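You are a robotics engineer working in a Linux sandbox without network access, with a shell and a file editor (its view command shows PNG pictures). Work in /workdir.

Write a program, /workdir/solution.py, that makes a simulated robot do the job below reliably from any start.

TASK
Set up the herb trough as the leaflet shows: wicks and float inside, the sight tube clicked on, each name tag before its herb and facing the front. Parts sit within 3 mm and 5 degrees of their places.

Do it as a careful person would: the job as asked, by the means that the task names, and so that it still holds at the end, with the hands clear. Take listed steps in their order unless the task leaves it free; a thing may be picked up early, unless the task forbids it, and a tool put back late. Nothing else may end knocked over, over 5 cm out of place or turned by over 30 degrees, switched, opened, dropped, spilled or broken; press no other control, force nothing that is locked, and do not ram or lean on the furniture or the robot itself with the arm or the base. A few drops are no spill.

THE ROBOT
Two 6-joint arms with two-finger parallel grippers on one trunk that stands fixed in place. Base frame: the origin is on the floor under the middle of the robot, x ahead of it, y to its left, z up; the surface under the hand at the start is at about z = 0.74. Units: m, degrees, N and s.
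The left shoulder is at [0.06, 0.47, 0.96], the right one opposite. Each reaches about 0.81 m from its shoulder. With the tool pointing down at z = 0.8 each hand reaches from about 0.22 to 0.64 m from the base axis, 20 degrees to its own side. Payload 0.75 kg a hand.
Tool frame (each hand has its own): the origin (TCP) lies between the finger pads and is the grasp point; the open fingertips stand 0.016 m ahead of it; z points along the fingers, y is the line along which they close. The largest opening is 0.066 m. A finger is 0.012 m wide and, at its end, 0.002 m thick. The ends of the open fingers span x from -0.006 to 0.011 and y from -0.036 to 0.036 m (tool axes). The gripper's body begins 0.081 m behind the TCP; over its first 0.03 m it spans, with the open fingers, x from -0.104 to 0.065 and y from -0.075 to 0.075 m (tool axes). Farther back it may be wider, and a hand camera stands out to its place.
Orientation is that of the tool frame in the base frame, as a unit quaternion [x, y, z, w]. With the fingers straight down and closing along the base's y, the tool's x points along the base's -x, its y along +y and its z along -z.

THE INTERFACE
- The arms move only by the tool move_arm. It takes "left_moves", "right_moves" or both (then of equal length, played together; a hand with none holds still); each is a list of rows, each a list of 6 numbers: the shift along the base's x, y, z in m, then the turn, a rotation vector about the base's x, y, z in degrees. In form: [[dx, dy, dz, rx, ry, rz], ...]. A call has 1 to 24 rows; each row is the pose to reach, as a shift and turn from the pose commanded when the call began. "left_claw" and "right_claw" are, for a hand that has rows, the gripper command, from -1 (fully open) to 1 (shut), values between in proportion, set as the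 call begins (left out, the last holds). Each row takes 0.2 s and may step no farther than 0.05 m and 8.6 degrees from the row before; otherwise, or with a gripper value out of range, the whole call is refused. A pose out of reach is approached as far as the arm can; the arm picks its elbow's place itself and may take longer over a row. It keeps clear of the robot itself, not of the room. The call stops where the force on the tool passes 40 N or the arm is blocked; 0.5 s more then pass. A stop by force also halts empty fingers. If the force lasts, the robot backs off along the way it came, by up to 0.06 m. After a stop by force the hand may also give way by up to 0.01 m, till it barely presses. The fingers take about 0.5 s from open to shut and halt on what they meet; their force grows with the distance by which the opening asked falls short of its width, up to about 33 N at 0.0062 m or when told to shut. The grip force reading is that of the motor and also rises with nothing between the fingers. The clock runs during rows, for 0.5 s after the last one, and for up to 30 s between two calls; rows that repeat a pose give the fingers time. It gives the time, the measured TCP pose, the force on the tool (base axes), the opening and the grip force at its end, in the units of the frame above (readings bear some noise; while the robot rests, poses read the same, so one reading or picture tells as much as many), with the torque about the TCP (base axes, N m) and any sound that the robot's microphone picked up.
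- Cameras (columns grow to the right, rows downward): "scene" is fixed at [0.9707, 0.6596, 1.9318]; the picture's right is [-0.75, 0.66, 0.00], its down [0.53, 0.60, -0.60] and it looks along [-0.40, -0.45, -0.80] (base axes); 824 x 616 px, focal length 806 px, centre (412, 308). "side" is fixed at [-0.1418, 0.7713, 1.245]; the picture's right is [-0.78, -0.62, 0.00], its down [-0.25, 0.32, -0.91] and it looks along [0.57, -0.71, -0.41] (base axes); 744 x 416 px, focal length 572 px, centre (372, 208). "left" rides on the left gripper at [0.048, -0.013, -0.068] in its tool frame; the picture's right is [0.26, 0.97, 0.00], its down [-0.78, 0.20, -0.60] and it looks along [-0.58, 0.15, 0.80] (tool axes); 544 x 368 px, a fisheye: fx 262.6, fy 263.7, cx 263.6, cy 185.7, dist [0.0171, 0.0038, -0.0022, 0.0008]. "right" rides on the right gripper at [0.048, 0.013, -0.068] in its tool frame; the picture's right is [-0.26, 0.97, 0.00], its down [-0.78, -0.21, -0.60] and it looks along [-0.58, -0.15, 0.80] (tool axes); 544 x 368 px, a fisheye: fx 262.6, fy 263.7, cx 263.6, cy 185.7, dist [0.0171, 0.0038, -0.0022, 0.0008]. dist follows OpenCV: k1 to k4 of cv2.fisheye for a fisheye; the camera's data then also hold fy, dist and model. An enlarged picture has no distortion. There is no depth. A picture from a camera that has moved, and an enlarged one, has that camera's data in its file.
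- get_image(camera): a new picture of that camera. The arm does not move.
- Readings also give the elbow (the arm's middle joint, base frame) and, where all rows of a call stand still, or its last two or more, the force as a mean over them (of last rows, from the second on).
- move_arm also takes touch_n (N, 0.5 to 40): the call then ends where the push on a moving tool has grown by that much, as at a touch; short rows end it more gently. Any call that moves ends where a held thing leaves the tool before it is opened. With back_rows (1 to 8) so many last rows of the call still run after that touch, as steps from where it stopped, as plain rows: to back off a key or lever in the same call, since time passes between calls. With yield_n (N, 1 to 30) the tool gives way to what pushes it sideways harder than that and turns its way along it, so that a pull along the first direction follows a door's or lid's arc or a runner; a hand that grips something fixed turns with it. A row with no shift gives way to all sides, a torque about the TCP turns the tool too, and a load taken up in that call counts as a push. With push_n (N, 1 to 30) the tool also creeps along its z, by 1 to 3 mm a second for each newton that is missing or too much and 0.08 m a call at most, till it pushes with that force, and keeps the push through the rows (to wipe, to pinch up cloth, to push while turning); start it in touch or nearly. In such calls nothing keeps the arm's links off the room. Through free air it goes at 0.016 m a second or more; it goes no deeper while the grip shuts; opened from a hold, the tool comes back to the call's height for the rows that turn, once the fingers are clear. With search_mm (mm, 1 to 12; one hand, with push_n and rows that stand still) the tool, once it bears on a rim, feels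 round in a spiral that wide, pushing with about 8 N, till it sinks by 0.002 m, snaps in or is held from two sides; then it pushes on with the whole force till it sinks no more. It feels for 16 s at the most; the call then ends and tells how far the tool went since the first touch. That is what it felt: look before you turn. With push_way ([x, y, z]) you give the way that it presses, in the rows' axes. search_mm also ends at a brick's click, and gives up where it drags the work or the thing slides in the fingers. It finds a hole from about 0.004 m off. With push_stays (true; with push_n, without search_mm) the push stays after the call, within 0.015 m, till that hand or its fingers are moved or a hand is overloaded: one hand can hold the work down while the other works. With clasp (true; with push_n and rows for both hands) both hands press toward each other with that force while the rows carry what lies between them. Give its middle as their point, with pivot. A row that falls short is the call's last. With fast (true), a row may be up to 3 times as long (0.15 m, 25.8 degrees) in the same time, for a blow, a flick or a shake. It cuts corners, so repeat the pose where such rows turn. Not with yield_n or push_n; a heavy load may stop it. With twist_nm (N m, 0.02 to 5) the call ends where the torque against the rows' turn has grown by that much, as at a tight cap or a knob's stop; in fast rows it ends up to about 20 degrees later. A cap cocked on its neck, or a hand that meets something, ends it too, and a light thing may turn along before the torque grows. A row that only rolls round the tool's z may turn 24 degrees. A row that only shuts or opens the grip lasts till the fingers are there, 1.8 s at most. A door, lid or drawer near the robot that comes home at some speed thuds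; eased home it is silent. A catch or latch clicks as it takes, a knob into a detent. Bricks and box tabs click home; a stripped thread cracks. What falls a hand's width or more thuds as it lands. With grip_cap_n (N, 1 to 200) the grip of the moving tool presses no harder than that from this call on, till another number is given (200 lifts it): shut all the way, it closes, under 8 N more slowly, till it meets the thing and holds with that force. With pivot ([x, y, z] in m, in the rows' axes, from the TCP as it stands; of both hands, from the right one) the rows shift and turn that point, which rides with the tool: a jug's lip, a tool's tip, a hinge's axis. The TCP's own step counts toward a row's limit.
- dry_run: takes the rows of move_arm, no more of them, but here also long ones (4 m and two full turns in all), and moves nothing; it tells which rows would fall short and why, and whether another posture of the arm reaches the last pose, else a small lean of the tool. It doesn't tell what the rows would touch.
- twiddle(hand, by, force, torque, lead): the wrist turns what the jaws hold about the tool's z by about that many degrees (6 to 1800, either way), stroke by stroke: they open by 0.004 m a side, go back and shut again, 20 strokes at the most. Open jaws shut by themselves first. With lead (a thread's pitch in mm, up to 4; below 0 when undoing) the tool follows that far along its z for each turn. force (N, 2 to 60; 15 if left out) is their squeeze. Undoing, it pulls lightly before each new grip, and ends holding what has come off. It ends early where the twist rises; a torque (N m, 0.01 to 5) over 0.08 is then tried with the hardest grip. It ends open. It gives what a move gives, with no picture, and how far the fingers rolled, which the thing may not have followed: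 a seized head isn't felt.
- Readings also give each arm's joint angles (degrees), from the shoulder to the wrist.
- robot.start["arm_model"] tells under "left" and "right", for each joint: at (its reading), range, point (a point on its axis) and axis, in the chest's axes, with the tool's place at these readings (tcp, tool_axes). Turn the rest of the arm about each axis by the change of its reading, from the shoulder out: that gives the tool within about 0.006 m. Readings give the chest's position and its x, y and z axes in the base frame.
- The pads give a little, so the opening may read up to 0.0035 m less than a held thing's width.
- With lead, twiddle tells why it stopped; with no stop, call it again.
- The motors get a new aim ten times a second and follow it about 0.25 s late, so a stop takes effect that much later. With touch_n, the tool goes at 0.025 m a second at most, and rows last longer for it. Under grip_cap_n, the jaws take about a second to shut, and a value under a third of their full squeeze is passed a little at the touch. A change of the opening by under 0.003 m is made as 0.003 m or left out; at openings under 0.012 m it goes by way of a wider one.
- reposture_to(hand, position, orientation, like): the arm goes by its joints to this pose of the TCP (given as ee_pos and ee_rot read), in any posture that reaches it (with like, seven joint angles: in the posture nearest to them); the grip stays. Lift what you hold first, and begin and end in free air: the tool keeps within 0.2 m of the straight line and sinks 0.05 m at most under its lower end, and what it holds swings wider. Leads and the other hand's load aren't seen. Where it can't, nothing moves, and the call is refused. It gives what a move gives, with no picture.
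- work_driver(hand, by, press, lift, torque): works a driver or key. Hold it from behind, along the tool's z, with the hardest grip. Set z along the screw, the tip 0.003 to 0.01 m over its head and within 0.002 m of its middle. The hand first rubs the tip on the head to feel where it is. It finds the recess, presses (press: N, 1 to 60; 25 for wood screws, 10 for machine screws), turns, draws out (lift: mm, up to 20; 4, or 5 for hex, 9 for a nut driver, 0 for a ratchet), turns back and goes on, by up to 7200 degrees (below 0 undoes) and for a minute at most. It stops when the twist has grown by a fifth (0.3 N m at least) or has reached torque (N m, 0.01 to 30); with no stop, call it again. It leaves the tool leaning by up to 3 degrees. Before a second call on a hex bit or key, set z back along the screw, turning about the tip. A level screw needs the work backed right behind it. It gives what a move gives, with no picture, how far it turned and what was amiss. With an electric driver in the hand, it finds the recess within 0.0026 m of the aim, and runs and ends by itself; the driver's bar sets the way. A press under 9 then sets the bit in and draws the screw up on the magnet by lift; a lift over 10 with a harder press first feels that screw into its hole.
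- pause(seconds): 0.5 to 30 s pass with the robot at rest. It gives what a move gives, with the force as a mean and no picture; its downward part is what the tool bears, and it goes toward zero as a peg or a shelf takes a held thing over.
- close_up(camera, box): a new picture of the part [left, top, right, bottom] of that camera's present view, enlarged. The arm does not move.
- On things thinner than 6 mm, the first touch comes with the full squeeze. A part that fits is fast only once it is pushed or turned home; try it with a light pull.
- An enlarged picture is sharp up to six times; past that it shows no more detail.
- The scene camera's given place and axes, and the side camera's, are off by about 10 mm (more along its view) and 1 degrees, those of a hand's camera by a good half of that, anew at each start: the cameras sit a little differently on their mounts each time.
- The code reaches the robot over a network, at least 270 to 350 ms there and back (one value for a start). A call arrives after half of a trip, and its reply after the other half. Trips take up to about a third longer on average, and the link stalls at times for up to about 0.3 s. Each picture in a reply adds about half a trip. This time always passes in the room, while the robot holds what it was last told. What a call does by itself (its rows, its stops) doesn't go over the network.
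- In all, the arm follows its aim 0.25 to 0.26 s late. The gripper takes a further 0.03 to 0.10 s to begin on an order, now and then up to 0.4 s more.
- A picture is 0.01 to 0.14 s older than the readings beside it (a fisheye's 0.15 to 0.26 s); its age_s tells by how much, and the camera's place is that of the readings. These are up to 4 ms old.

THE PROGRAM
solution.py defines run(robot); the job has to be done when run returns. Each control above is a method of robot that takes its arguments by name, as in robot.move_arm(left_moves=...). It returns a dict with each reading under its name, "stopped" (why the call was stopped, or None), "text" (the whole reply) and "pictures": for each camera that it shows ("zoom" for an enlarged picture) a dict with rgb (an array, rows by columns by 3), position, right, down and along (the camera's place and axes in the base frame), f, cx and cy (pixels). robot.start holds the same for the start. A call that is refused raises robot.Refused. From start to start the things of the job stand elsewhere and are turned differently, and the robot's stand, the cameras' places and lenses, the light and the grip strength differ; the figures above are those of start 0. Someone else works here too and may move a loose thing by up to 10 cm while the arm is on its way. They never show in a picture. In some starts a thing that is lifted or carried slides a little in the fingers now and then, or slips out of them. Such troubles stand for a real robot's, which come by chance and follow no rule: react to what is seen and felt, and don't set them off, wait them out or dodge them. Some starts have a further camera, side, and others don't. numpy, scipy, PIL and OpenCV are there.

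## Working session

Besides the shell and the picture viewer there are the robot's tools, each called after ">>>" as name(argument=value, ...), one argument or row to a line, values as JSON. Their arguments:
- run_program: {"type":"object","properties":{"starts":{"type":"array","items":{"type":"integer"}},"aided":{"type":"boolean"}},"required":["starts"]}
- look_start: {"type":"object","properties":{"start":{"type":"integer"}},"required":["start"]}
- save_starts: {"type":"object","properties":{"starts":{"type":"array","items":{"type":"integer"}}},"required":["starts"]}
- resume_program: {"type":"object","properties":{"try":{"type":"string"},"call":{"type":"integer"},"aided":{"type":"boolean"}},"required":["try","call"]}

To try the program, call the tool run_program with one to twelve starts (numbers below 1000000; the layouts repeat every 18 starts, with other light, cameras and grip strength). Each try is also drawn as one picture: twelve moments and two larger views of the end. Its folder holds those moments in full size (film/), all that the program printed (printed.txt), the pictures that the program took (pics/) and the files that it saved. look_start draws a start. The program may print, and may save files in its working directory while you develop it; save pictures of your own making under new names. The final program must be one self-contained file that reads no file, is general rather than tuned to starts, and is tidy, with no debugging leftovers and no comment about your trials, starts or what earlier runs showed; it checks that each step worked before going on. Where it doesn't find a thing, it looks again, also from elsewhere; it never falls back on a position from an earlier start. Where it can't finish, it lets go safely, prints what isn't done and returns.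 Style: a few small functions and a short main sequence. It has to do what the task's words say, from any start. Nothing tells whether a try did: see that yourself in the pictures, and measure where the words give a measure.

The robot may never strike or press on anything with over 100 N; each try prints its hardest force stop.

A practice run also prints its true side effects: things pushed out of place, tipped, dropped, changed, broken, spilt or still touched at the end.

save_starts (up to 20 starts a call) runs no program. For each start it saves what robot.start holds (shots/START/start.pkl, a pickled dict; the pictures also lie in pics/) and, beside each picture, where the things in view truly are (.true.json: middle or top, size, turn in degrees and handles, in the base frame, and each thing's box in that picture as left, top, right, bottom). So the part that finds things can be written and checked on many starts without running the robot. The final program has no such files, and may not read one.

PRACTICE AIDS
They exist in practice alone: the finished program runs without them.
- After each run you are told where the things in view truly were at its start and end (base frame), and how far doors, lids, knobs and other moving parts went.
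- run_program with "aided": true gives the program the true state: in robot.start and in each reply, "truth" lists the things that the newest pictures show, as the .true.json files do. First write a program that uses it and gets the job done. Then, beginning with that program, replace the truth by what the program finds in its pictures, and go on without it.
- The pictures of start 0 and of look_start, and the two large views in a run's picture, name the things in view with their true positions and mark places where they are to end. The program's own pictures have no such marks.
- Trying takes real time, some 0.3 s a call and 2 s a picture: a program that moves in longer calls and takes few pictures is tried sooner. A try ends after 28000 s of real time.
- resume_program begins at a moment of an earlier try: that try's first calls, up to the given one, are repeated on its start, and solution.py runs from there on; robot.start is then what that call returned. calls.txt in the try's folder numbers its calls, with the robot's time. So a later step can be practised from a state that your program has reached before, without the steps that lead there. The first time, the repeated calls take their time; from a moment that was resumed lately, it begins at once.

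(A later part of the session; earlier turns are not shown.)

```bash
cd /workdir && cat src/55_find.py src/60_clutter.py src/65_plan.py
```

```text
# ---------------------------------------------------------------- finding parts

class Voxels:
    """Cells that fill the space over the table."""
    CELL = np.array([3, 3, 6]) * MM
    ORIGIN = np.array([0.15, -0.75, TABLE + 3 * MM])
    SIZE = (230, 470, 22)
    STRIDES = np.array([SIZE[1] * SIZE[2], SIZE[2], 1])

    @classmethod
    def tally(cls, views, parts, colour):
        """In how many views each cell shows the colour, shows wood, and shows anything but the given parts."""
        counts = np.zeros((3, cls.SIZE[2], *cls.SIZE[:2]), np.uint8)
        for view in views:
            bits = (view.mask(colour) + 2 * view.mask('wood') + 4) * view.beside(parts)
            lens = np.array([[view.focal, 0, view.centre[0]], [0, view.focal, view.centre[1]], Z])
            for level in range(cls.SIZE[2]):
                plane = np.c_[cls.CELL * Y, cls.CELL * X, cls.ORIGIN + level * cls.CELL * Z - view.eye]
                warp = lens @ view.pose[:3, :3].T @ plane
                flat = cv2.warpPerspective(bits, warp, cls.SIZE[1::-1], flags=cv2.INTER_NEAREST | cv2.WARP_INVERSE_MAP)
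                flat *= np.arange(cls.SIZE[1]) * warp[2, 0] > -np.arange(cls.SIZE[0])[:, None] * warp[2, 1] - warp[2, 2]
                for k in range(3):
                    counts[k, level] += flat >> k & 1
        return np.moveaxis(counts, 1, -1)

    @classmethod
    def candidates(cls, part, counts, stances, supports):
        """Poses in which the part fills cells of its colour and has none round it, best first."""
        body = Piece(None, np.concatenate([piece.corners for piece in part.pieces if piece.colour == part.colour]) / MM)
        middle, size = (body.low + body.high) / 2, norm(body.high - body.low)
        margin = 6 * MM + 0.06 * size
        probes = scatter(6000, 3) * ((body.high - body.low) / 2 + margin)
        distances = body.distance(middle + probes)
        inside, around = probes[abs(distances + 2 * MM) < 1.2 * MM][:70], probes[(distances > 3 * MM) & (distances < margin)]
        votes = counts[0] / (np.float32(0.8) * (counts[0] + counts[1]) + np.float32(0.2) * counts[2] + 0.5)
        width = int(1.6 * np.median(body.high - body.low) / cls.CELL[0]) + 4
        votes, found = (votes - 0.7 * ndimage.grey_opening(votes, (width, width, 1))).ravel(), []

        def mean_votes(cells, points):
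            offsets = np.rint(points / cls.CELL).astype(int) @ cls.STRIDES
            return sum(votes.take(cells + offset, mode='clip') for offset in offsets) / len(offsets)

        for stance, support in itertools.product(stances, supports):
            height = support + apply(stance, middle)[2]
            level = round((height - cls.ORIGIN[2]) / cls.CELL[2])
            cells = grid(*[range(0, count, 1 + (size > 0.06)) for count in cls.SIZE[:2]], [level])
            cells = cells[votes.take(cells @ cls.STRIDES, mode='clip') >= (0.1 if size < 0.06 else 0.01 if size < 0.2 else 0)]
            round_about = len(part.symmetries) > 1 and abs(stance[2, 2]) > 0.9
            for heading in [0] if round_about else np.arange(0, 360, 5 if size > 0.2 else 15) * DEG:
                pose = turn('z', heading) @ stance
                inner, outer = inside @ pose[:3, :3].T, around @ pose[:3, :3].T
                outer = outer[abs(outer[:, 2]) < inner[:, 2].max() + 2 * MM][:70]
                merit = mean_votes(cells @ cls.STRIDES, inner) - 0.8 * mean_votes(cells @ cls.STRIDES, outer)
                for _ in range(min(len(cells), 12 if round_about else 4)):
                    best = merit.argmax()
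                    place = np.r_[(cls.ORIGIN + cells[best] * cls.CELL)[:2], height]
                    found.append((merit[best], shift(place - apply(pose, middle)) @ pose))
                    merit[norm(cells - cells[best]) < 8] = -1
        return [pose for merit, pose in sorted(found, key=lambda entry: -entry[0]) if merit > 0.1]


def overlaps(part, others):
    """Whether the part reaches well into another."""
    points = apply(part.pose, (part.skin + part.middle) / 2)
    return any((piece.distance(apply(inv(other.pose), points)) < 0).mean() > 0.3 for other in others for piece in other.solids)


def best_views(part, views, others, count=6):
    """The views that show the part best, from different sides."""
    points, chosen = apply(part.pose, part.skin[::1 + len(part.skin) // 30]), []
    ways = np.array([view.eye for view in views]) - points.mean(0)
    merit = np.array([view.shows(points, others).mean() ** 2 * np.sqrt(view.focal / 300) for view in views]) / norm(ways)
    while len(chosen) < count and merit.max() > 0.3:
        chosen.append(views[merit.argmax()])
        merit *= np.minimum(norm(unit(ways) - unit(ways[merit.argmax()])) / 0.4, 1)
    return chosen


def find(part, views, others, supports):
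    """Gives the part the pose at which the views show it best, or none; returns how much of its outline they confirm."""
    counts, tried, best, best_share = Voxels.tally(views, others, part.colour), [], None, LIKELY
    marks = np.array([[0, 0, 0], 0.05 * Z, 0.04 * X * (len(part.symmetries) == 1)])
    for stances, tilt in ((part.stances[:1], 0.5), (part.stances[1:], 8)):
        before = len(tried)
        for part.pose in Voxels.candidates(part, counts, stances, supports) if best_share < SURE else []:
            if any(norm(apply(part.pose, marks) - old).max() < 0.025 for old in tried) or overlaps(part, others):
                continue
            tried.append(apply(part.pose, marks))
            chosen = best_views(part, views, others)
            share = seek(part, chosen, others, slack(9 + 60 * part.radius, 0, 0, 20 - 90 * part.radius))
            freedom = slack(5, 4, tilt, 6)
            if share > 0.27:
                share = fit(part, chosen, others, freedom, part.pose)
            if 0.4 < share < SURE:
                seek(part, chosen, others, freedom)
                share = fit(part, chosen, others, freedom, part.pose)
            share *= 1 if part.upright else 0.93
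            DEBUG('cand', part, share)
            if share > best_share and len(best_views(part, views, others)) > 1 and not overlaps(part, others):
                best, best_share = part.pose, share
            if len(tried) - before >= (3 if best_share > SURE else 15):
                break
    part.pose = best
    return best_share


# ---------------------------------------------------------------- what else is on the table

class Clutter:
    """Everything that is neither wood nor a part of the job, and where the table is bare."""
    CELL = 6 * MM

    def __init__(self, views, parts):
        _, wood, seen = Voxels.tally(views, parts, 'wood')
        filled = np.cumprod(seen // 4 >= wood, 2).sum(2) * (seen[..., 0] > 1)
        filled = ndimage.grey_closing(ndimage.median_filter(filled, 3)[::2, ::2], 9)
        filled[filled == Voxels.SIZE[2]] = 60
        xs, ys = (Voxels.ORIGIN[k] + np.arange(2 * Voxels.SIZE[k]) * self.CELL / 4 for k in (0, 1))
        spots = grid(xs[::4], ys[::4], [TABLE])
        for part in parts:
            if isinstance(part, Trough):
                filled *= part.pieces[0].distance(apply(inv(part.pose), spots)).reshape(filled.shape) > 0.01
        for row, x in enumerate(xs[::4]):  # what faces the robot is low or, like the leaflet, leans back
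            filled[row] = np.minimum(filled[row], filled[row - 1] + 3) * (x > 0.2)
        self.distances = (ndimage.distance_transform_edt(np.arange(70) >= filled[..., None]) - 0.5) * self.CELL
        wooden = np.flatnonzero((wood[..., 0] > 0.6 * seen[..., 0]).sum(0) > 30)
        self.sides = ys[2 * wooden[[0, -1]]] + [-0.08, 0.08]  # beyond the table's ends there may be unseen walls
        table, board = (self.agreement(views, xs, ys, height)[::4, ::4] for height in (TABLE, BOARD))
        bare = spots[ndimage.distance_transform_edt((table > board) & (table > 0.1)).ravel() * self.CELL > 0.03]
        edges = ConvexHull(bare[:, :2]).equations
        self.bare_spots = bare[(bare[:, :2] @ edges[:, :2].T + edges[:, 2]).max(1) < -0.05]

    @staticmethod
    def agreement(views, xs, ys, height):
        """How alike the grain is in all views, if it lies at that height."""
        total = squares = count = 0
        for view in views:
            detail, usable = np.clip(grain(view, xs, ys, height), -2, 2)
            total, squares, count = total + detail, squares + detail ** 2, count + usable
        likeness = cv2.blur(total ** 2 - squares, (11, 11)) / cv2.blur(squares * (count - 1) + 2, (11, 11))
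        return cv2.GaussianBlur(likeness, (0, 0), 8)

    def distance(self, points):
        mapped = ndimage.map_coordinates(self.distances, (points - Voxels.ORIGIN).T / self.CELL, order=1, mode='nearest')
        return np.min([mapped, points[:, 1] - self.sides[0], self.sides[1] - points[:, 1]], 0)


def body_distance(points):
    """How far each point is from the robot's platform and the feet of its arms."""
    x, y, z = points.T
    foot = np.maximum(np.hypot(x - 0.06, abs(y) - 0.47) - 0.1 + 0.4 * (z - 0.9), z - 1.02)
    return np.minimum(np.maximum(x - 0.19, z - 0.84), foot)


def clearance(points, parts, clutter=None, enough=0.03):
    """How far each point is from the nearest part and, if clutter is given, from that and the robot's body."""
    flat = points.reshape(-1, 3)
    distances = np.full(len(flat), enough)
    if clutter:
        distances = np.min([distances, clutter.distance(flat), body_distance(flat)], 0)
    for part in parts:
        near = np.flatnonzero(norm(flat - apply(part.pose, part.middle)) < part.radius + enough)
        local = apply(inv(part.pose), flat[near])
        for piece in part.solids if len(near) else []:
            close = ((local > piece.low - enough) & (local < piece.high + enough)).all(1)
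            distances[near[close]] = np.minimum(distances[near[close]], piece.distance(local[close]))
    return distances.reshape(points.shape[:-1])


# ---------------------------------------------------------------- planning

Move = collections.namedtuple('Move', 'arm grip start end first_symmetry last_symmetry')


class Place:
    """Where a part can rest: a pose on the table, or one within a host part.

    The part comes straight down from the height of lift, and meets a narrow opening at the height of each gate.
    """

    def __init__(self, offset, host=None, gates=(0.0,), lift=0.03):
        self.offset, self.host, self.gates, self.lift = offset, host, gates, lift

    @property
    def pose(self):
        return self.host.pose @ self.offset if self.host else self.offset

    def holds(self, part):
        local = inv(self.pose) @ part.pose @ part.symmetries
        step = difference(shift(part.middle), local[local.trace(0, 1, 2).argmax()] @ shift(part.middle))
        DEBUG('holds', part, step)
        return norm(step[:2]) < 3 * MM and abs(step[2]) < 4 * MM and norm(step[3:5]) < part.play and abs(step[5]) < 6 * DEG


def carried(tools, points):
    """Where points of the tool's frame are for each of several tool poses."""
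    return points @ tools[..., :3, :3].swapaxes(-1, -2) + tools[..., None, :3, 3]


def withdrawn(tools, distance):
    """Tool poses raised as steeply as it goes without the fingers brushing what lies between them."""
    closing = tools[..., :3, 1]
    return shift(distance * unit(Z - closing * closing[..., 2:])) @ tools


def posture_cost(arm, tools, lift):
    """How awkward each tool pose is to reach and to rise from; infinite where the arm cannot."""
    costs = np.full(tools.shape[:-2], np.inf)
    likely = (tools[..., 2, 2] < -0.45) & (norm(tools[..., :3, 3] - Chain.HAND * tools[..., :3, 2] - arm.shoulder) < 0.61)
    tools = tools[likely]
    cost = 0.8 * (1 + tools[:, 2, 2]) + abs(tools[:, 2, 1])
    cost += sum(0.6 * np.exp(-(((tools - old) * [2, 2, 2, 12]) ** 2).sum((1, 2))) for old in arm.tried)
    for distance in (0, lift):
        joints = arm.chain.joints(withdrawn(tools, distance))
        spare = np.minimum(joints - Chain.LIMITS[0], Chain.LIMITS[1] - joints).min(1)
        folded = joints[:, 4] + 25 * DEG * np.maximum(-np.cos(joints[:, 5]), 0) > 127 * DEG
        straight = np.maximum(([50, 25] - joints[:, [2, 4]] / DEG) / [13, 25], 0)
        cost += np.where((spare < 0) | folded, np.inf, 0.2 * np.maximum(1 - spare / (12 * DEG), 0) ** 2 + norm(straight) ** 2)
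    costs[likely] = cost
    return costs


def nearness_cost(hand, distances):
    """How risky it is that the points of a hand come that near to something; infinite where it is too near."""
    share = (distances / np.clip((16 * MM - hand[:, 2]) / 8, MM, 10 * MM)).min(-1)
    return np.where(share < 0.45, np.inf, 0.5 * np.maximum(1.8 - share, 0) ** 2)


def hand_sweep(arm, grip, tools, lift):
    """The points of the open hand at each tool pose and on the way up from it."""
    return np.array([carried(withdrawn(tools, distance), hand_points(arm.side, grip.opening)) for distance in (0, lift / 2, lift)])


def plan_moves(part, holds, start, stops, goals, others, clutter):
    """The cost and the moves of the best way to one of the goals, with the part set down at some stops if need be."""
    places = [start, *stops, *goals]
    turned = np.array([part.symmetries @ grip.tool for _, grip in holds])

    @functools.cache
    def stance_cost(*up):
        hands, floor = [hand_points(arm.side, grip.width) for arm, grip in holds], (part.skin @ up).min()
        return np.array([0.5 + grip.cost / 2 + nearness_cost(hand, carried(tools, hand) @ up - floor)
                         for (_, grip), tools, hand in zip(holds, turned, hands)])

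    costs = np.array([stance_cost(*place.pose[2, :3].round(3)) for place in places])
    for (k, place), arm in itertools.product(enumerate(places), {arm for arm, _ in holds}):
        usable = np.isfinite(costs[k]) & [[holder is arm] for holder, _ in holds]
        costs[k, usable] += posture_cost(arm, place.pose @ turned[usable], place.lift)
    least, checked = costs.min(2), set()
    while True:
        total, chain = cheapest_chain(least, len(goals))
        unchecked = {(k, h) for first, h, last in chain for k in (first, last)} - checked
        if not unchecked:
            return total, [Move(*holds[h], places[first], places[last], *part.symmetries[costs[[first, last], h].argmin(1)])
                           for first, h, last in chain]
        for k, h in unchecked:
            (arm, grip), usable = holds[h], np.isfinite(costs[k, h])
            points = hand_sweep(arm, grip, places[k].pose @ turned[h, usable], places[k].lift)
            costs[k, h, usable] += nearness_cost(hand_points(arm.side, grip.opening), clearance(points, others, clutter, 0.02).min(0))
            least[k, h] = costs[k, h].min()
        checked |= unchecked


def cheapest_chain(costs, goals):
    """Given the cost of each hold (columns) at each place (rows, goals last), the best chain of (place, hold, next place)."""
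    totals, chains = np.r_[0, np.full(len(costs) - 1, np.inf)], [[]] * len(costs)
    for _ in range(4):
        taking = totals[:, None] + costs
        leaving = taking.min(0) + costs
        starts, holds, new = taking.argmin(0), leaving.argmin(1), leaving.min(1)
        chains = [chains[starts[h]] + [(starts[h], h, k)] if new[k] < totals[k] else chains[k] for k, h in enumerate(holds)]
        totals = np.minimum(totals, new)
    best = totals[-goals:].argmin() - goals
    return totals[best], chains[best]


def plan_path(arm, start, end, points, parts, clutter):
    """Joint angles that lead the given points of the tool's frame to the end, no higher than it takes to stay clear."""

    def raised(joints, height, inward):
        tool = arm.chain.tool(joints)
        way = Z + inward * unit((arm.shoulder - tool[:3, 3]) * [1, 1, 0])
        return np.clip(arm.chain.joints(shift(height * way) @ tool), *Chain.LIMITS) if height else joints

    heights = sorted(itertools.product((0, 0.04, 0.08, 0.13, 0.2), repeat=2), key=sum)
    best, best_merit = None, -np.inf
    for detour, (first, second), inward in itertools.product(([], [arm.posture(*REST)]), heights, (0.2, 0.8)):
        path = [start, raised(start, first, inward), *detour, raised(end, second, inward), end]
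        steps = np.concatenate([np.linspace(a, b, 2 + int(abs((b - a) * [1, 1, 1, 0.5, 0.5, 0.3]).max() / 0.05))
                                for a, b in zip(path, path[1:])])
        swept = carried(arm.chain.tool(steps), points)
        free = np.minimum(clearance(swept, parts, clutter), swept[..., 2] - BOARD - 0.008)
        wanted = np.minimum(0.03, np.minimum(*[free[k] + 0.1 * norm(swept - swept[k]) for k in (0, -1)]))
        merit = ((free - wanted) / np.maximum(wanted, 4 * MM)).min()
        if merit > best_merit + 0.05:
            best, best_merit = path[1:], merit
        if merit > -0.25:
            break
    if best_merit < -0.9:
        raise Failed(f'no free way was found for the {arm.name} arm')
    return best


def resting_places(part, others, clutter):
    """Free places on the table where the part may be set down."""
    stances, places = [] if isinstance(part, Tag) else [np.eye(4)], []
    if abs(part.pose[2, 2]) < 0.7:
        stances += list(SPINS[::3] @ max(part.stances[1:], key=lambda stance: stance[2, :3] @ part.pose[2, :3]))
    for stance in stances:
        stance = shift(apply(stance, part.middle) * [-1, -1, 0]) @ stance
        poses = shift(clutter.bare_spots) @ stance
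        free = clearance(carried(poses, part.skin[::3]), others, clutter).min(1) > 0.025
        spots = clutter.bare_spots[free & (clutter.bare_spots[:, 0] < 0.7)]
        for region, spacing in ((abs(spots[:, 1]) < 0.2, 0.025), (abs(spots[:, 1]) >= 0.2, 0.06)):
            if region.any():
                chosen = spread_out(spots[region], spacing if stance[2, 2] > 0.5 else 2.5 * spacing)
                places += [Place(shift(spot) @ stance) for spot in chosen]
    return places


def viewpoints(part, arms, others, clutter, count):
    """Arms and tool poses from which a hand camera sees the part well, from different sides."""
    middle, points = apply(part.pose, part.middle), apply(part.pose, part.skin[::1 + len(part.skin) // 30])
    headings, leans, distances = grid(np.arange(0, 360, 30) * DEG, np.arange(-30, 46, 15) * DEG, [0.09, 0.15, 0.24]).T
    tools = shift(middle) @ turn('z', headings) @ turn('y', np.pi - leans)
    tools = tools @ shift((distances[:, None] + 0.5 * part.radius) * [0.12, 0, -1])
    options = []
    for arm in arms:
        costs = posture_cost(arm, tools, 0) + 4 * distances
        usable = np.isfinite(costs)
        if usable.any():
            usable[usable] = clearance(carried(tools[usable], hand_points(arm.side, WIDEST)), [part, *others], clutter).min(1) > 0.025
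        for tool, cost in zip(tools[usable], costs[usable]):
            eye = apply(tool, arm.mount[:3, 3])
            options.append((in_sight(eye, points, others).mean() ** 2 / (1 + cost) + 0.01, unit(eye - middle), arm, tool))
    chosen = []
    while options and len(chosen) < count:
        _, way, *choice = max(options, key=lambda option: option[0])
        chosen.append(choice)
        options = [(merit * min(norm(other - way) / 0.7, 1), other, *rest) for merit, other, *rest in options]
    return sorted(chosen, key=lambda choice: (choice[0].tool[2, 3], choice[0].chain.joints(choice[1])[5]))
```

```bash
cd /workdir && cat src/70_bench.py src/80_job.py; cat dev_log.py
```

```text
# ---------------------------------------------------------------- knowing where things are

class Bench:
    """Both arms, the parts and the clutter between which they move."""

    def __init__(self, robot):
        self.arms = [Arm(robot, 'left'), Arm(robot, 'right')]
        self.trough, self.deck, self.float, self.tube = Trough(), Deck(), Float(), Tube()
        self.pots, self.tags, self.wicks = list(map(Pot, HERBS)), list(map(Tag, HERBS)), [Wick() for _ in HERBS]
        self.parts = [self.trough, self.deck, *self.pots, *self.tags, self.float, self.tube, *self.wicks]
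        self.assembly = {self.trough: np.eye(4)}  # the parts that are in place, and their poses on the trough
        self.doubtful, self.views, self.clutter = set(), [], None
        self.surveys, self.pulled = 0, 0.0

    @property
    def host(self):
        """The part by which the trough is best seen and held at present."""
        return self.deck if self.deck in self.assembly else self.trough

    def others(self, *parts):
        return [other for other in self.parts if other not in parts and other.pose is not None]

    def survey(self):
        """Looks over the whole table with both hands, each time from other places, and finds the parts that are missing."""
        self.views = []
        for arm in self.arms:
            self.park(arm)
        for arm in self.arms:
            for posture in np.add(SURVEY, np.multiply([0, -0.02, 0.005, 12, 0], self.surveys % 3)):
                if not self.surveys or arm.chain.allows(arm.posture(*posture)):
                    arm.glide([arm.posture(*posture)])
                    self.views.append(arm.look())
            arm.glide([arm.posture(*REST)])
        self.surveys += 1
        if self.clutter is None:
            calibrate(self.arms, self.views)
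        for part in self.others(*self.assembly):
            if self.follow(part, self.views) < 0.7:
                part.pose = None
        for part in self.parts:
            if part.pose is None and self.search(part) < 0.85 or part.pose is not None and not part.upright:
                self.doubtful.add(part)
        self.clutter = Clutter(self.views, self.others())
        DEBUG('bench', self)

    def inspect(self, part):
        """Takes pictures of the part from close by and from several sides."""
        views = []
        for arm, tool in viewpoints(part, self.arms, self.others(part), self.clutter, 3):
            with contextlib.suppress(Failed):
                self.go(arm, arm.chain.joints(tool), WIDEST)
                views.append(arm.look())
        self.views += views
        if self.host.pose is not None:
            self.follow(self.host, views)
        return views

    def search(self, part, to_beat=LIKELY):
        """Looks for a better pose of the part in all views that were taken since the last thing was moved."""
        others, supports, before = self.others(part), [TABLE, BOARD + MM] + [BOARD + 8 * MM] * (part is self.deck), part.pose
        if self.deck in others and part.radius < 0.1:
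            supports.append(self.deck.pose[2, 3] + 15 * MM)
        if part is self.deck and self.float in self.assembly:
            supports.append(TABLE + 0.065)
        if part is self.host:
            others, supports = self.others(*self.assembly), [TABLE + self.assembly[part][2, 3]]
        share = find(part, self.views, others, supports)
        DEBUG('find', part, share)
        if share <= to_beat:
            part.pose = before
            return 0.0
        self.note(part, self.views)
        return share

    def follow(self, part, views, freedom=None):
        """Corrects a resting part's pose; returns how much of its outline the views confirm."""
        before = part.pose
        chosen = best_views(part, views, self.others(part)) if len(views) > 4 else views
        if freedom is None:
            freedom = slack(1.5, 0.3, 0.2 if part.upright else 1, 0.08 / part.radius)
        share = track(part, chosen, self.others(part), freedom)
        DEBUG('confirm', part, share, difference(before, part.pose), chosen)
        if share:
            self.note(part, views)
        return share

    def note(self, part, views=()):
        """Draws the conclusions from a part's new pose."""
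        if part in self.tags:
            face_lettering(part, views, self.others(part))
        if part is self.host:
            origin = part.pose @ inv(self.assembly[part])
            for member, offset in self.assembly.items():
                member.pose = origin @ offset

    def confirm(self, part, view):
        if not self.follow(part, [view]) and len(outline(part, view, self.others(part))[0]) > 15:
            self.doubtful.add(part)
            raise Failed(f'the {part.name} is not where it was expected')

    def examine(self, part):
        """Makes sure of a part's pose from close by, and forgets it if the part is not to be seen thereabouts."""
        for enough in (0.75, 0.7, 0.65):
            share = self.follow(part, self.inspect(part), loose_slack(part))
            if share > enough:
                return
            if not self.search(part, max(share + 0.05, LIKELY)) and not share:
                break
        part.pose = None

    def update(self, needed):
        """Clears up all doubts about where things are; looks everywhere for one that is gone or needed."""
        for surveys in itertools.count():
            known = self.others()
            for part in known:
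                if part in self.doubtful:
                    self.examine(part)
            self.doubtful.clear()
            missing = [part for part in [needed, self.host, *known * (surveys == 0)] if part.pose is None]
            if not missing:
                return
            if surveys == 3:
                raise Hopeless(f'the {missing[0].name} was not found')
            self.survey()

    def check_hold(self, arm, view):
        """Measures how the part sits in the fingers."""
        part = arm.load
        before = part.pose = view.tool @ arm.hold
        axes = view.tool[:3, :3].T
        steps = np.block([[axes, 0 * axes], [np.cross(axes, part.pose[:3, 3] - apply(view.tool, PAD)), axes]])
        share = track(part, [view], self.others(part), np.diag([1.5 * MM, 0.5 * MM, 1.5 * MM, DEG, 3 * DEG, DEG]) @ steps)
        DEBUG('hold', part, share, difference(inv(view.tool) @ before, inv(view.tool) @ part.pose), [view])
        arm.hold = inv(view.tool) @ part.pose

    def go(self, arm, joints, gap=None):
        """Takes an arm to a posture by a free way, with the other one at rest; the fingers may open wider on the way."""
        if abs(joints - arm.posture(*REST)).max() > 0:
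            self.park(self.arms[arm is self.arms[0]])
            arm.tried.append(arm.chain.tool(joints))
        points = hand_points(arm.side, max(arm.gap, gap or 0))
        if arm.load:
            points = np.r_[points, apply(arm.hold, arm.load.skin)]
        path = plan_path(arm, arm.joints, joints, points, self.others(arm.load), self.clutter)
        arm.glide(path, gap=gap if gap and gap > arm.gap else None)

    def park(self, arm):
        if self.clutter is None:
            arm.glide([arm.posture(*REST)], gap=WIDEST)
        elif abs(arm.joints - arm.posture(*REST)).max() > 0.1 or arm.gap < 0.9 * WIDEST:
            self.go(arm, arm.posture(*REST), WIDEST)


# ---------------------------------------------------------------- handling

def grasp(bench, arm, part, grip, lift):
    def tool(distance=0.0):
        return withdrawn(part.pose @ grip.tool, distance)

    bench.go(arm, arm.chain.joints(tool(lift)), grip.opening)
    planned = tool()
    bench.confirm(part, arm.look(apply(part.pose, part.skin)))
    bench.doubtful.add(part)
    if abs(tool() - planned).max() > 0.3:
        raise Failed(f'the {part.name} is turned another way')
    if arm.gap > grip.opening + 2 * MM:
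        arm.set_gap(grip.opening)
    arm.settle(tool(lift), PAD, 1.5 * MM, 4 * MM)
    bench.views = []
    arm.glide(arm.line(tool(4 * MM)), speed=0.06)
    arm.settle(tool(), PAD, 1.2 * MM, MM, rounds=4)
    if apply(tool(), hand_points(arm.side, grip.width))[:, 2].min() < apply(part.pose, part.skin)[:, 2].min() + 1.3 * MM:
        arm.follow(arm.line(shift(-2.5 * MM * Z) @ tool()), speed=0.03)  # a flat thing is taken with the fingertips on the table
    DEBUG('at', part, arm, tool(), PAD)
    arm.set_gap(0)
    DEBUG('grip', part, arm)
    if abs(arm.gap - grip.width + 1.2 * MM) > 2 * MM + 0.03 * grip.width:
        raise Failed(f'the {part.name} was missed')
    offset = difference(shift(PAD), inv(arm.tool) @ tool() @ shift(PAD)) * [1, 0, 1, 0, 1, 0]
    arm.load, arm.hold, part.sunk = part, moved(shift(PAD), offset) @ shift(-PAD) @ inv(grip.tool), 0.0


def release(arm, gap, lift):
    """Stops pushing, opens the fingers and draws them off."""
    arm.load = None
    arm.follow([arm.joints])
    arm.set_gap(gap)
    arm.glide(arm.line(withdrawn(arm.tool, lift)), speed=0.08)


def insert(arm, place, seated, entry):
    """Leads the held part through each gate of a place till the tool has its seated pose; returns whether it got there."""
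    part = arm.load

    def height():
        return apply(arm.tool, entry)[2] - apply(seated, entry)[2]

    def home():
        return not place.host or part.fast and height() < min(5 * MM, place.gates[-1] / 2)

    for gate, floor in zip(place.gates, [*np.add(place.gates[1:], 4 * MM), -3 * MM]):
        arm.settle(shift((gate + 3 * MM) * Z) @ seated, entry, (0.7 if place.host else 2) * MM, 2 * MM, min(1.2 * DEG, MM / part.radius))
        DEBUG('above', part, arm, seated, entry)
        free = arm.lower(shift(floor * Z) @ seated)
        DEBUG('down', part, arm, seated, entry)
        if not free:
            break
    for push in (16, 26):
        if not home() and not part.fast and height() < place.gates[0] - 2 * MM:
            arm.follow(arm.line(shift(-2 * MM * Z) @ arm.tool), speed=0.03, push=push)
            DEBUG('down', part, arm, seated, entry)
    for _ in range(2):
        if not home():
            arm.feel(6 if part.fast else 24)
            DEBUG('down', part, arm, seated, entry)
    return home()


def put(bench, arm, grip, place, symmetry):
    part = arm.load

    def tool(height=0.0):
        return shift(height * Z) @ place.pose @ symmetry @ inv(arm.hold)

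    bench.go(arm, arm.chain.joints(tool(place.lift)))
    for _ in range(3):
        for height in (place.gates[0] + 16 * MM, place.gates[0] + 4 * MM):
            view = arm.look()
            bench.check_hold(arm, view)
            if place.host and part is not bench.deck:
                bench.confirm(place.host, view)
            arm.glide(arm.line(tool(height)), speed=0.08)
        if insert(arm, place, tool(), apply(arm.hold @ inv(symmetry), part.entry)):
            break
        arm.follow(arm.line(shift((tool(place.lift) - arm.tool)[2, 3] * Z) @ arm.tool), speed=0.06)
    else:
        bench.doubtful.add(place.host)
        raise Failed(f'the {part.name} does not go into its place')
    part.pose, part.sunk = place.pose @ symmetry, place.gates[-1]
    release(arm, grip.opening, place.lift)
    view = arm.look()
    if place.host and not bench.follow(place.host, [view]):
        bench.doubtful.add(place.host)
    part.pose = place.pose @ symmetry
    if bench.follow(part, [view], slack(1.5, 1, 0.5, 0.08 / part.radius)) > 0.65 and place.holds(part):
        bench.doubtful.discard(part)


def carry(bench, part, move):
    """Makes one move; a part that cannot be set down where it should goes back where it came from."""
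    arm = move.arm
    part.pose = part.pose @ move.first_symmetry
    grasp(bench, arm, part, move.grip, move.start.lift)
    arm.follow(arm.line(withdrawn(arm.tool, move.start.lift)), speed=0.06)
    bench.check_hold(arm, arm.look(apply(arm.tool @ arm.hold, part.skin)))
    try:
        put(bench, arm, move.grip, move.end, move.last_symmetry)
    finally:
        if arm.load:
            put(bench, arm, move.grip, move.start, move.first_symmetry)


def pull(bench, distance):
    """Drags the trough toward the robot by its front wall; returns whether there was a way to."""
    host = bench.host
    holds, goal = list(itertools.product(bench.arms, host.handles)), Place(shift(-distance * X) @ host.pose)
    cost, moves = plan_moves(host, holds, Place(host.pose), [], [goal], bench.others(host, bench.trough), bench.clutter)
    DEBUG('plan', host, cost, moves)
    if not moves:
        return False
    arm, grip = moves[0][:2]
    grasp(bench, arm, host, grip, goal.lift)
    arm.follow(arm.line(shift(2 * MM * Z - distance * X) @ arm.tool), speed=0.04)
    host.pose = goal.pose
    bench.pulled += distance
    bench.note(host)
    release(arm, grip.opening, goal.lift)
    return True


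def let_go(bench):
    """Sets down whatever the hands hold, opens them and raises them."""
    for arm in bench.arms:
        with contextlib.suppress(Failed):
            if arm.load:
                arm.lower(shift((TABLE - apply(arm.tool @ arm.hold, arm.load.skin)[:, 2].min()) * Z) @ arm.tool)
                arm.load.pose = arm.tool @ arm.hold
        with contextlib.suppress(Failed):
            if arm.load or arm.tool[2, 3] < REST[2] - 0.08:
                release(arm, min(arm.gap + 10 * MM, WIDEST), 0.04)


# ---------------------------------------------------------------- the job

def route(bench, part, goals, others):
    """The cost and the moves of the best way to bring a part to one of the goals, past the other parts."""
    holds = [(arm, grip) for arm in bench.arms for grip in part.grips
             if all(piece.distance(apply(grip.tool, hand_body(arm.side))).min() > 4 * MM for piece in part.solids)]
    here = Place(part.pose, gates=(part.sunk,))
    if norm((part.pose - goals[0].pose)[:3, 3]) < 0.025:
        here.lift = goals[0].lift
    cost, moves = plan_moves(part, holds, here, [], goals, others, bench.clutter)
    if cost < 2 or part is bench.deck:
        return cost, moves
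    stops = resting_places(part, others, bench.clutter)
    if part in bench.tags:
        stops += [Place(slot.offset @ turn('z', spin), slot.host, slot.gates, slot.lift) for slot in tag_slots(bench)
                  for spin in (0, np.pi) if all(norm((slot.pose - other.pose)[:3, 3]) > 0.03 for other in others)]
    return plan_moves(part, holds, here, stops, goals, others, bench.clutter)


def clearing(bench, part, goal, distance):
    """What the part's way would cost with the trough that much nearer and loose parts gone, and the room that this needs."""
    trough = bench.trough
    room = [apply(shift(-ahead * X) @ trough.pose, trough.skin) for ahead in np.arange(0.02, distance + 0.03, 0.015) if distance]
    others = [copy.copy(other) if other in bench.assembly else other for other in bench.others(part, *movable(bench))]
    for other in set(others) - set(bench.parts):
        other.pose = shift(-distance * X) @ other.pose
    cost, moves = route(bench, part, [Place(shift(-distance * X) @ goal.pose, lift=goal.lift)], others)
    for move in moves[:1]:
        room += list(hand_sweep(move.arm, move.grip, part.pose @ move.first_symmetry @ move.grip.tool, move.start.lift))
    return cost + 600 * distance ** 2, np.concatenate(room or [np.zeros((1, 3))]), distance


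def movable(bench):
    """The loose parts that can be stood anywhere on the table."""
    return bench.others(bench.deck, *bench.tags, *bench.assembly)


def make_room(bench, part, goal, cost):
    """Moves one thing out of the part's way, if that is worth it; returns whether it did."""

    def in_the_way(room):
        return [other for other in movable(bench) if other is not part and clearance(room, [other]).min() < 6 * MM]

    options = [clearing(bench, part, goal, distance) for distance in (0, 0.03, 0.045, 0.075) if bench.pulled + distance < 0.08]
    best, room, distance = min(((price + 1.5 * len(in_the_way(room)), room, distance) for price, room, distance in options),
                               key=lambda option: option[0])
    DEBUG('room', [round(float(option[0]), 1) for option in options], distance, [other.name for other in in_the_way(room)])
    if not best + 0.5 < cost:
        return False
    for other in in_the_way(room):
        places = [place for place in resting_places(other, bench.others(other), bench.clutter)
                  if norm(room - apply(place.pose, other.middle)).min() > other.radius + 0.03]
        price, moves = route(bench, other, places, bench.others(other)) if places else (np.inf, [])
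        DEBUG('plan', other, price, moves)
        if moves:
            carry(bench, other, moves[0])
            return True
    return distance > 0 and not in_the_way(room) and pull(bench, distance)


def install(bench, part, goal):
    """Brings a part to its place, move by move, and looks and plans anew whenever something goes wrong."""
    for arm in bench.arms:
        arm.tried = []
    for _ in range(16):
        try:
            bench.update(part)
            if part.fast and goal.holds(part):
                bench.assembly[part] = bench.assembly[goal.host] @ inv(goal.host.pose) @ part.pose
                return
            cost, moves = route(bench, part, [goal], bench.others(part))
            DEBUG('plan', part, cost, moves)
            if cost > 2 + len(moves) and make_room(bench, part, goal, cost):
                continue
            if not moves:
                raise Failed(f'the {part.name} is out of reach')
            carry(bench, part, moves[0])
        except Failed as trouble:
            print(f'Trying again: {trouble}.')
            bench.doubtful |= {part, bench.host}
            let_go(bench)
    raise Hopeless(f'the {part.name} could not be put in its place')


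def complete(bench, steps):
    """Puts some parts in their places, then looks them over and does again what does not hold."""
    for _ in range(3):
        for part, goal in steps:
            if part not in bench.assembly:
                install(bench, part, goal)
        views = bench.inspect(bench.host)
        for part, goal in steps:
            if bench.follow(part, views, loose_slack(part)) < 0.7 or not goal.holds(part):
                bench.examine(part)
                if part.pose is None or not goal.holds(part):
                    del bench.assembly[part]
        if all(part in bench.assembly for part, _ in steps):
            return
    raise Hopeless('some parts do not stay in their places')


def seat(host, at, height, gates, lift):
    return Place(shift(np.r_[at, height] * MM), host, np.multiply(gates, MM), lift * MM)


def tag_slots(bench):
    return [seat(bench.deck, at, 2, [13], 32) for at in TAG_PLACES]


def assemble(bench):
    """The steps of the leaflet."""
    trough, deck = bench.trough, bench.deck
    bench.update(trough)
    wicks = sorted(bench.wicks, key=lambda wick: np.inf if wick.pose is None else wick.pose[0, 3] + (not wick.upright))
    sockets = [seat(trough, at, 5, [11], 80) for at in reversed(POT_PLACES)]
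    complete(bench, [*zip(wicks, sockets), (bench.float, seat(trough, GAUGE_PLACE, 5, [11.5], 80))])
    install(bench, deck, seat(trough, (0, 0), 58, [35, 8], 52))
    install(bench, bench.tube, seat(deck, GAUGE_PLACE, 15, [8], 40))
    holes = [seat(deck, at, -21, [36], 55) for at in POT_PLACES]
    complete(bench, [*zip(bench.pots, holes), *zip(bench.tags, tag_slots(bench))])


def run(robot):
    robot = WRAP(robot)
    bench = Bench(robot)
    DEBUG('start', bench)
    try:
        assemble(bench)
        print('The herb trough is set up.')
    except (Failed, Hopeless) as trouble:
        let_go(bench)
        print(f'Given up: {trouble}. Not in place:', ', '.join(part.name for part in bench.parts if part not in bench.assembly))
    for arm in bench.arms:
        with contextlib.suppress(Failed):
            bench.park(arm)
import sys,os,pickle,time; sys.path.insert(0,'/workdir')
from rec import Rec
exec(open('/workdir/draw.py').read())
_D={}
def WRAP(robot):
    _D['r']=robot if type(robot).__name__ in('Replay','Fake') else Rec(robot);_D['f']=open('log.txt','w');os.makedirs('dbg',exist_ok=True);return _D['r']
def _s(d): return '(%s|%s)'%(' '.join('%.1f'%x for x in d[:3]/MM),' '.join('%.1f'%x for x in d[3:]/DEG))
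def LOG(*a): print('#%d %.0fs'%(_D['r'].n,_D['r'].t),*a,file=_D['f'],flush=True)
def DEBUG(kind,*a):
    r=_D['r']
    if r.n>950 or getattr(r,'pics',0)>270: raise KeyboardInterrupt
    if kind=='find': LOG(kind,a[0].name,'%.2f'%a[1],None if a[0].pose is None else (apply(a[0].pose,a[0].middle).round(3).tolist(),'' if a[0].upright else 'lying'))
    elif kind=='start': _D['b']=a[0]
    elif kind=='bench': pickle.dump([(x.chain.__dict__,x.mount,x.read_mount) for x in a[0].arms],open('cal.pkl','wb'))
    elif kind in('confirm','hold'):
        p,sh,d,V=a;LOG(' ',kind,p.name,len(V),'%.2f'%sh,_s(d))
        if V: cv2.imwrite('dbg/%03d_%s_%s.jpg'%(r.n,kind,p.name.replace(' ','')),np.hstack([cv2.resize(overlay(p,v,_D['b'].others(p)),(544,544)) if len(V)<5 else show(p,v,_D['b'].others(p),250) for v in V])[...,::-1])
    elif kind=='grip': LOG(' ',kind,'gap %.1f'%(a[1].gap/MM),a[1].reading[a[1].name+'_grip_force'])
    elif kind=='holds':
        if norm(a[1][:3])<.02: LOG(' ',kind,a[0].name,_s(a[1]))
    elif kind=='lower': _D.setdefault('low',[]).append('%.1f'%(a[0]/MM))
    elif kind=='feel': LOG('  feel',*[l for l in a[0].reading['text'].split('\n') if 'first touch' in l or 'stopped' in l or 'slid' in l])
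    elif kind in('above','down','at'):
        p,arm,G,f=a;_D['floor']=G@arm.hold if kind!='at' else np.eye(4);t=arm.reading['text'];LOG(' ',kind,_s(difference(G@shift(f),arm.tool@shift(f))),np.round(arm.reading[arm.name+'_contact_force'],0),*[l for l in t.split('\n') if 'heard' in l.lower()],*_D.pop('low',[]))
    elif kind=='plan':
        p,c,m=a;LOG(kind,p.name,'%.1f'%c,*['%s w%d %s>%s %s'%(arm.name[0],g.width/MM,*['l%d/e%d'%(np.arccos(min(1,-T[2,2]))/DEG*np.sign(-T[2,0]),arm.chain.joints(T)[2]/DEG) for T in(p0.pose@s0@g.tool,pl.pose@s1@g.tool)],pl.pose[:3,3].round(3).tolist()) for arm,g,p0,pl,s0,s1 in m],'cpu %.0f'%time.process_time())
    elif kind!='cand': LOG(kind,*a)
_run=run;_print=print
def print(*a,**k): _print(*a,**k) if k else LOG('PRINT',*a)
def run(robot):
    import traceback
    try: _run(robot)
    except (Exception,KeyboardInterrupt) as e: LOG('CRASH',traceback.format_exc());_print('CRASH',repr(e))
    T=[l.split('PRINT')[1].strip()[:150] for l in open('log.txt') if 'PRINT' in l];_print(dict(collections.Counter(T)))
```

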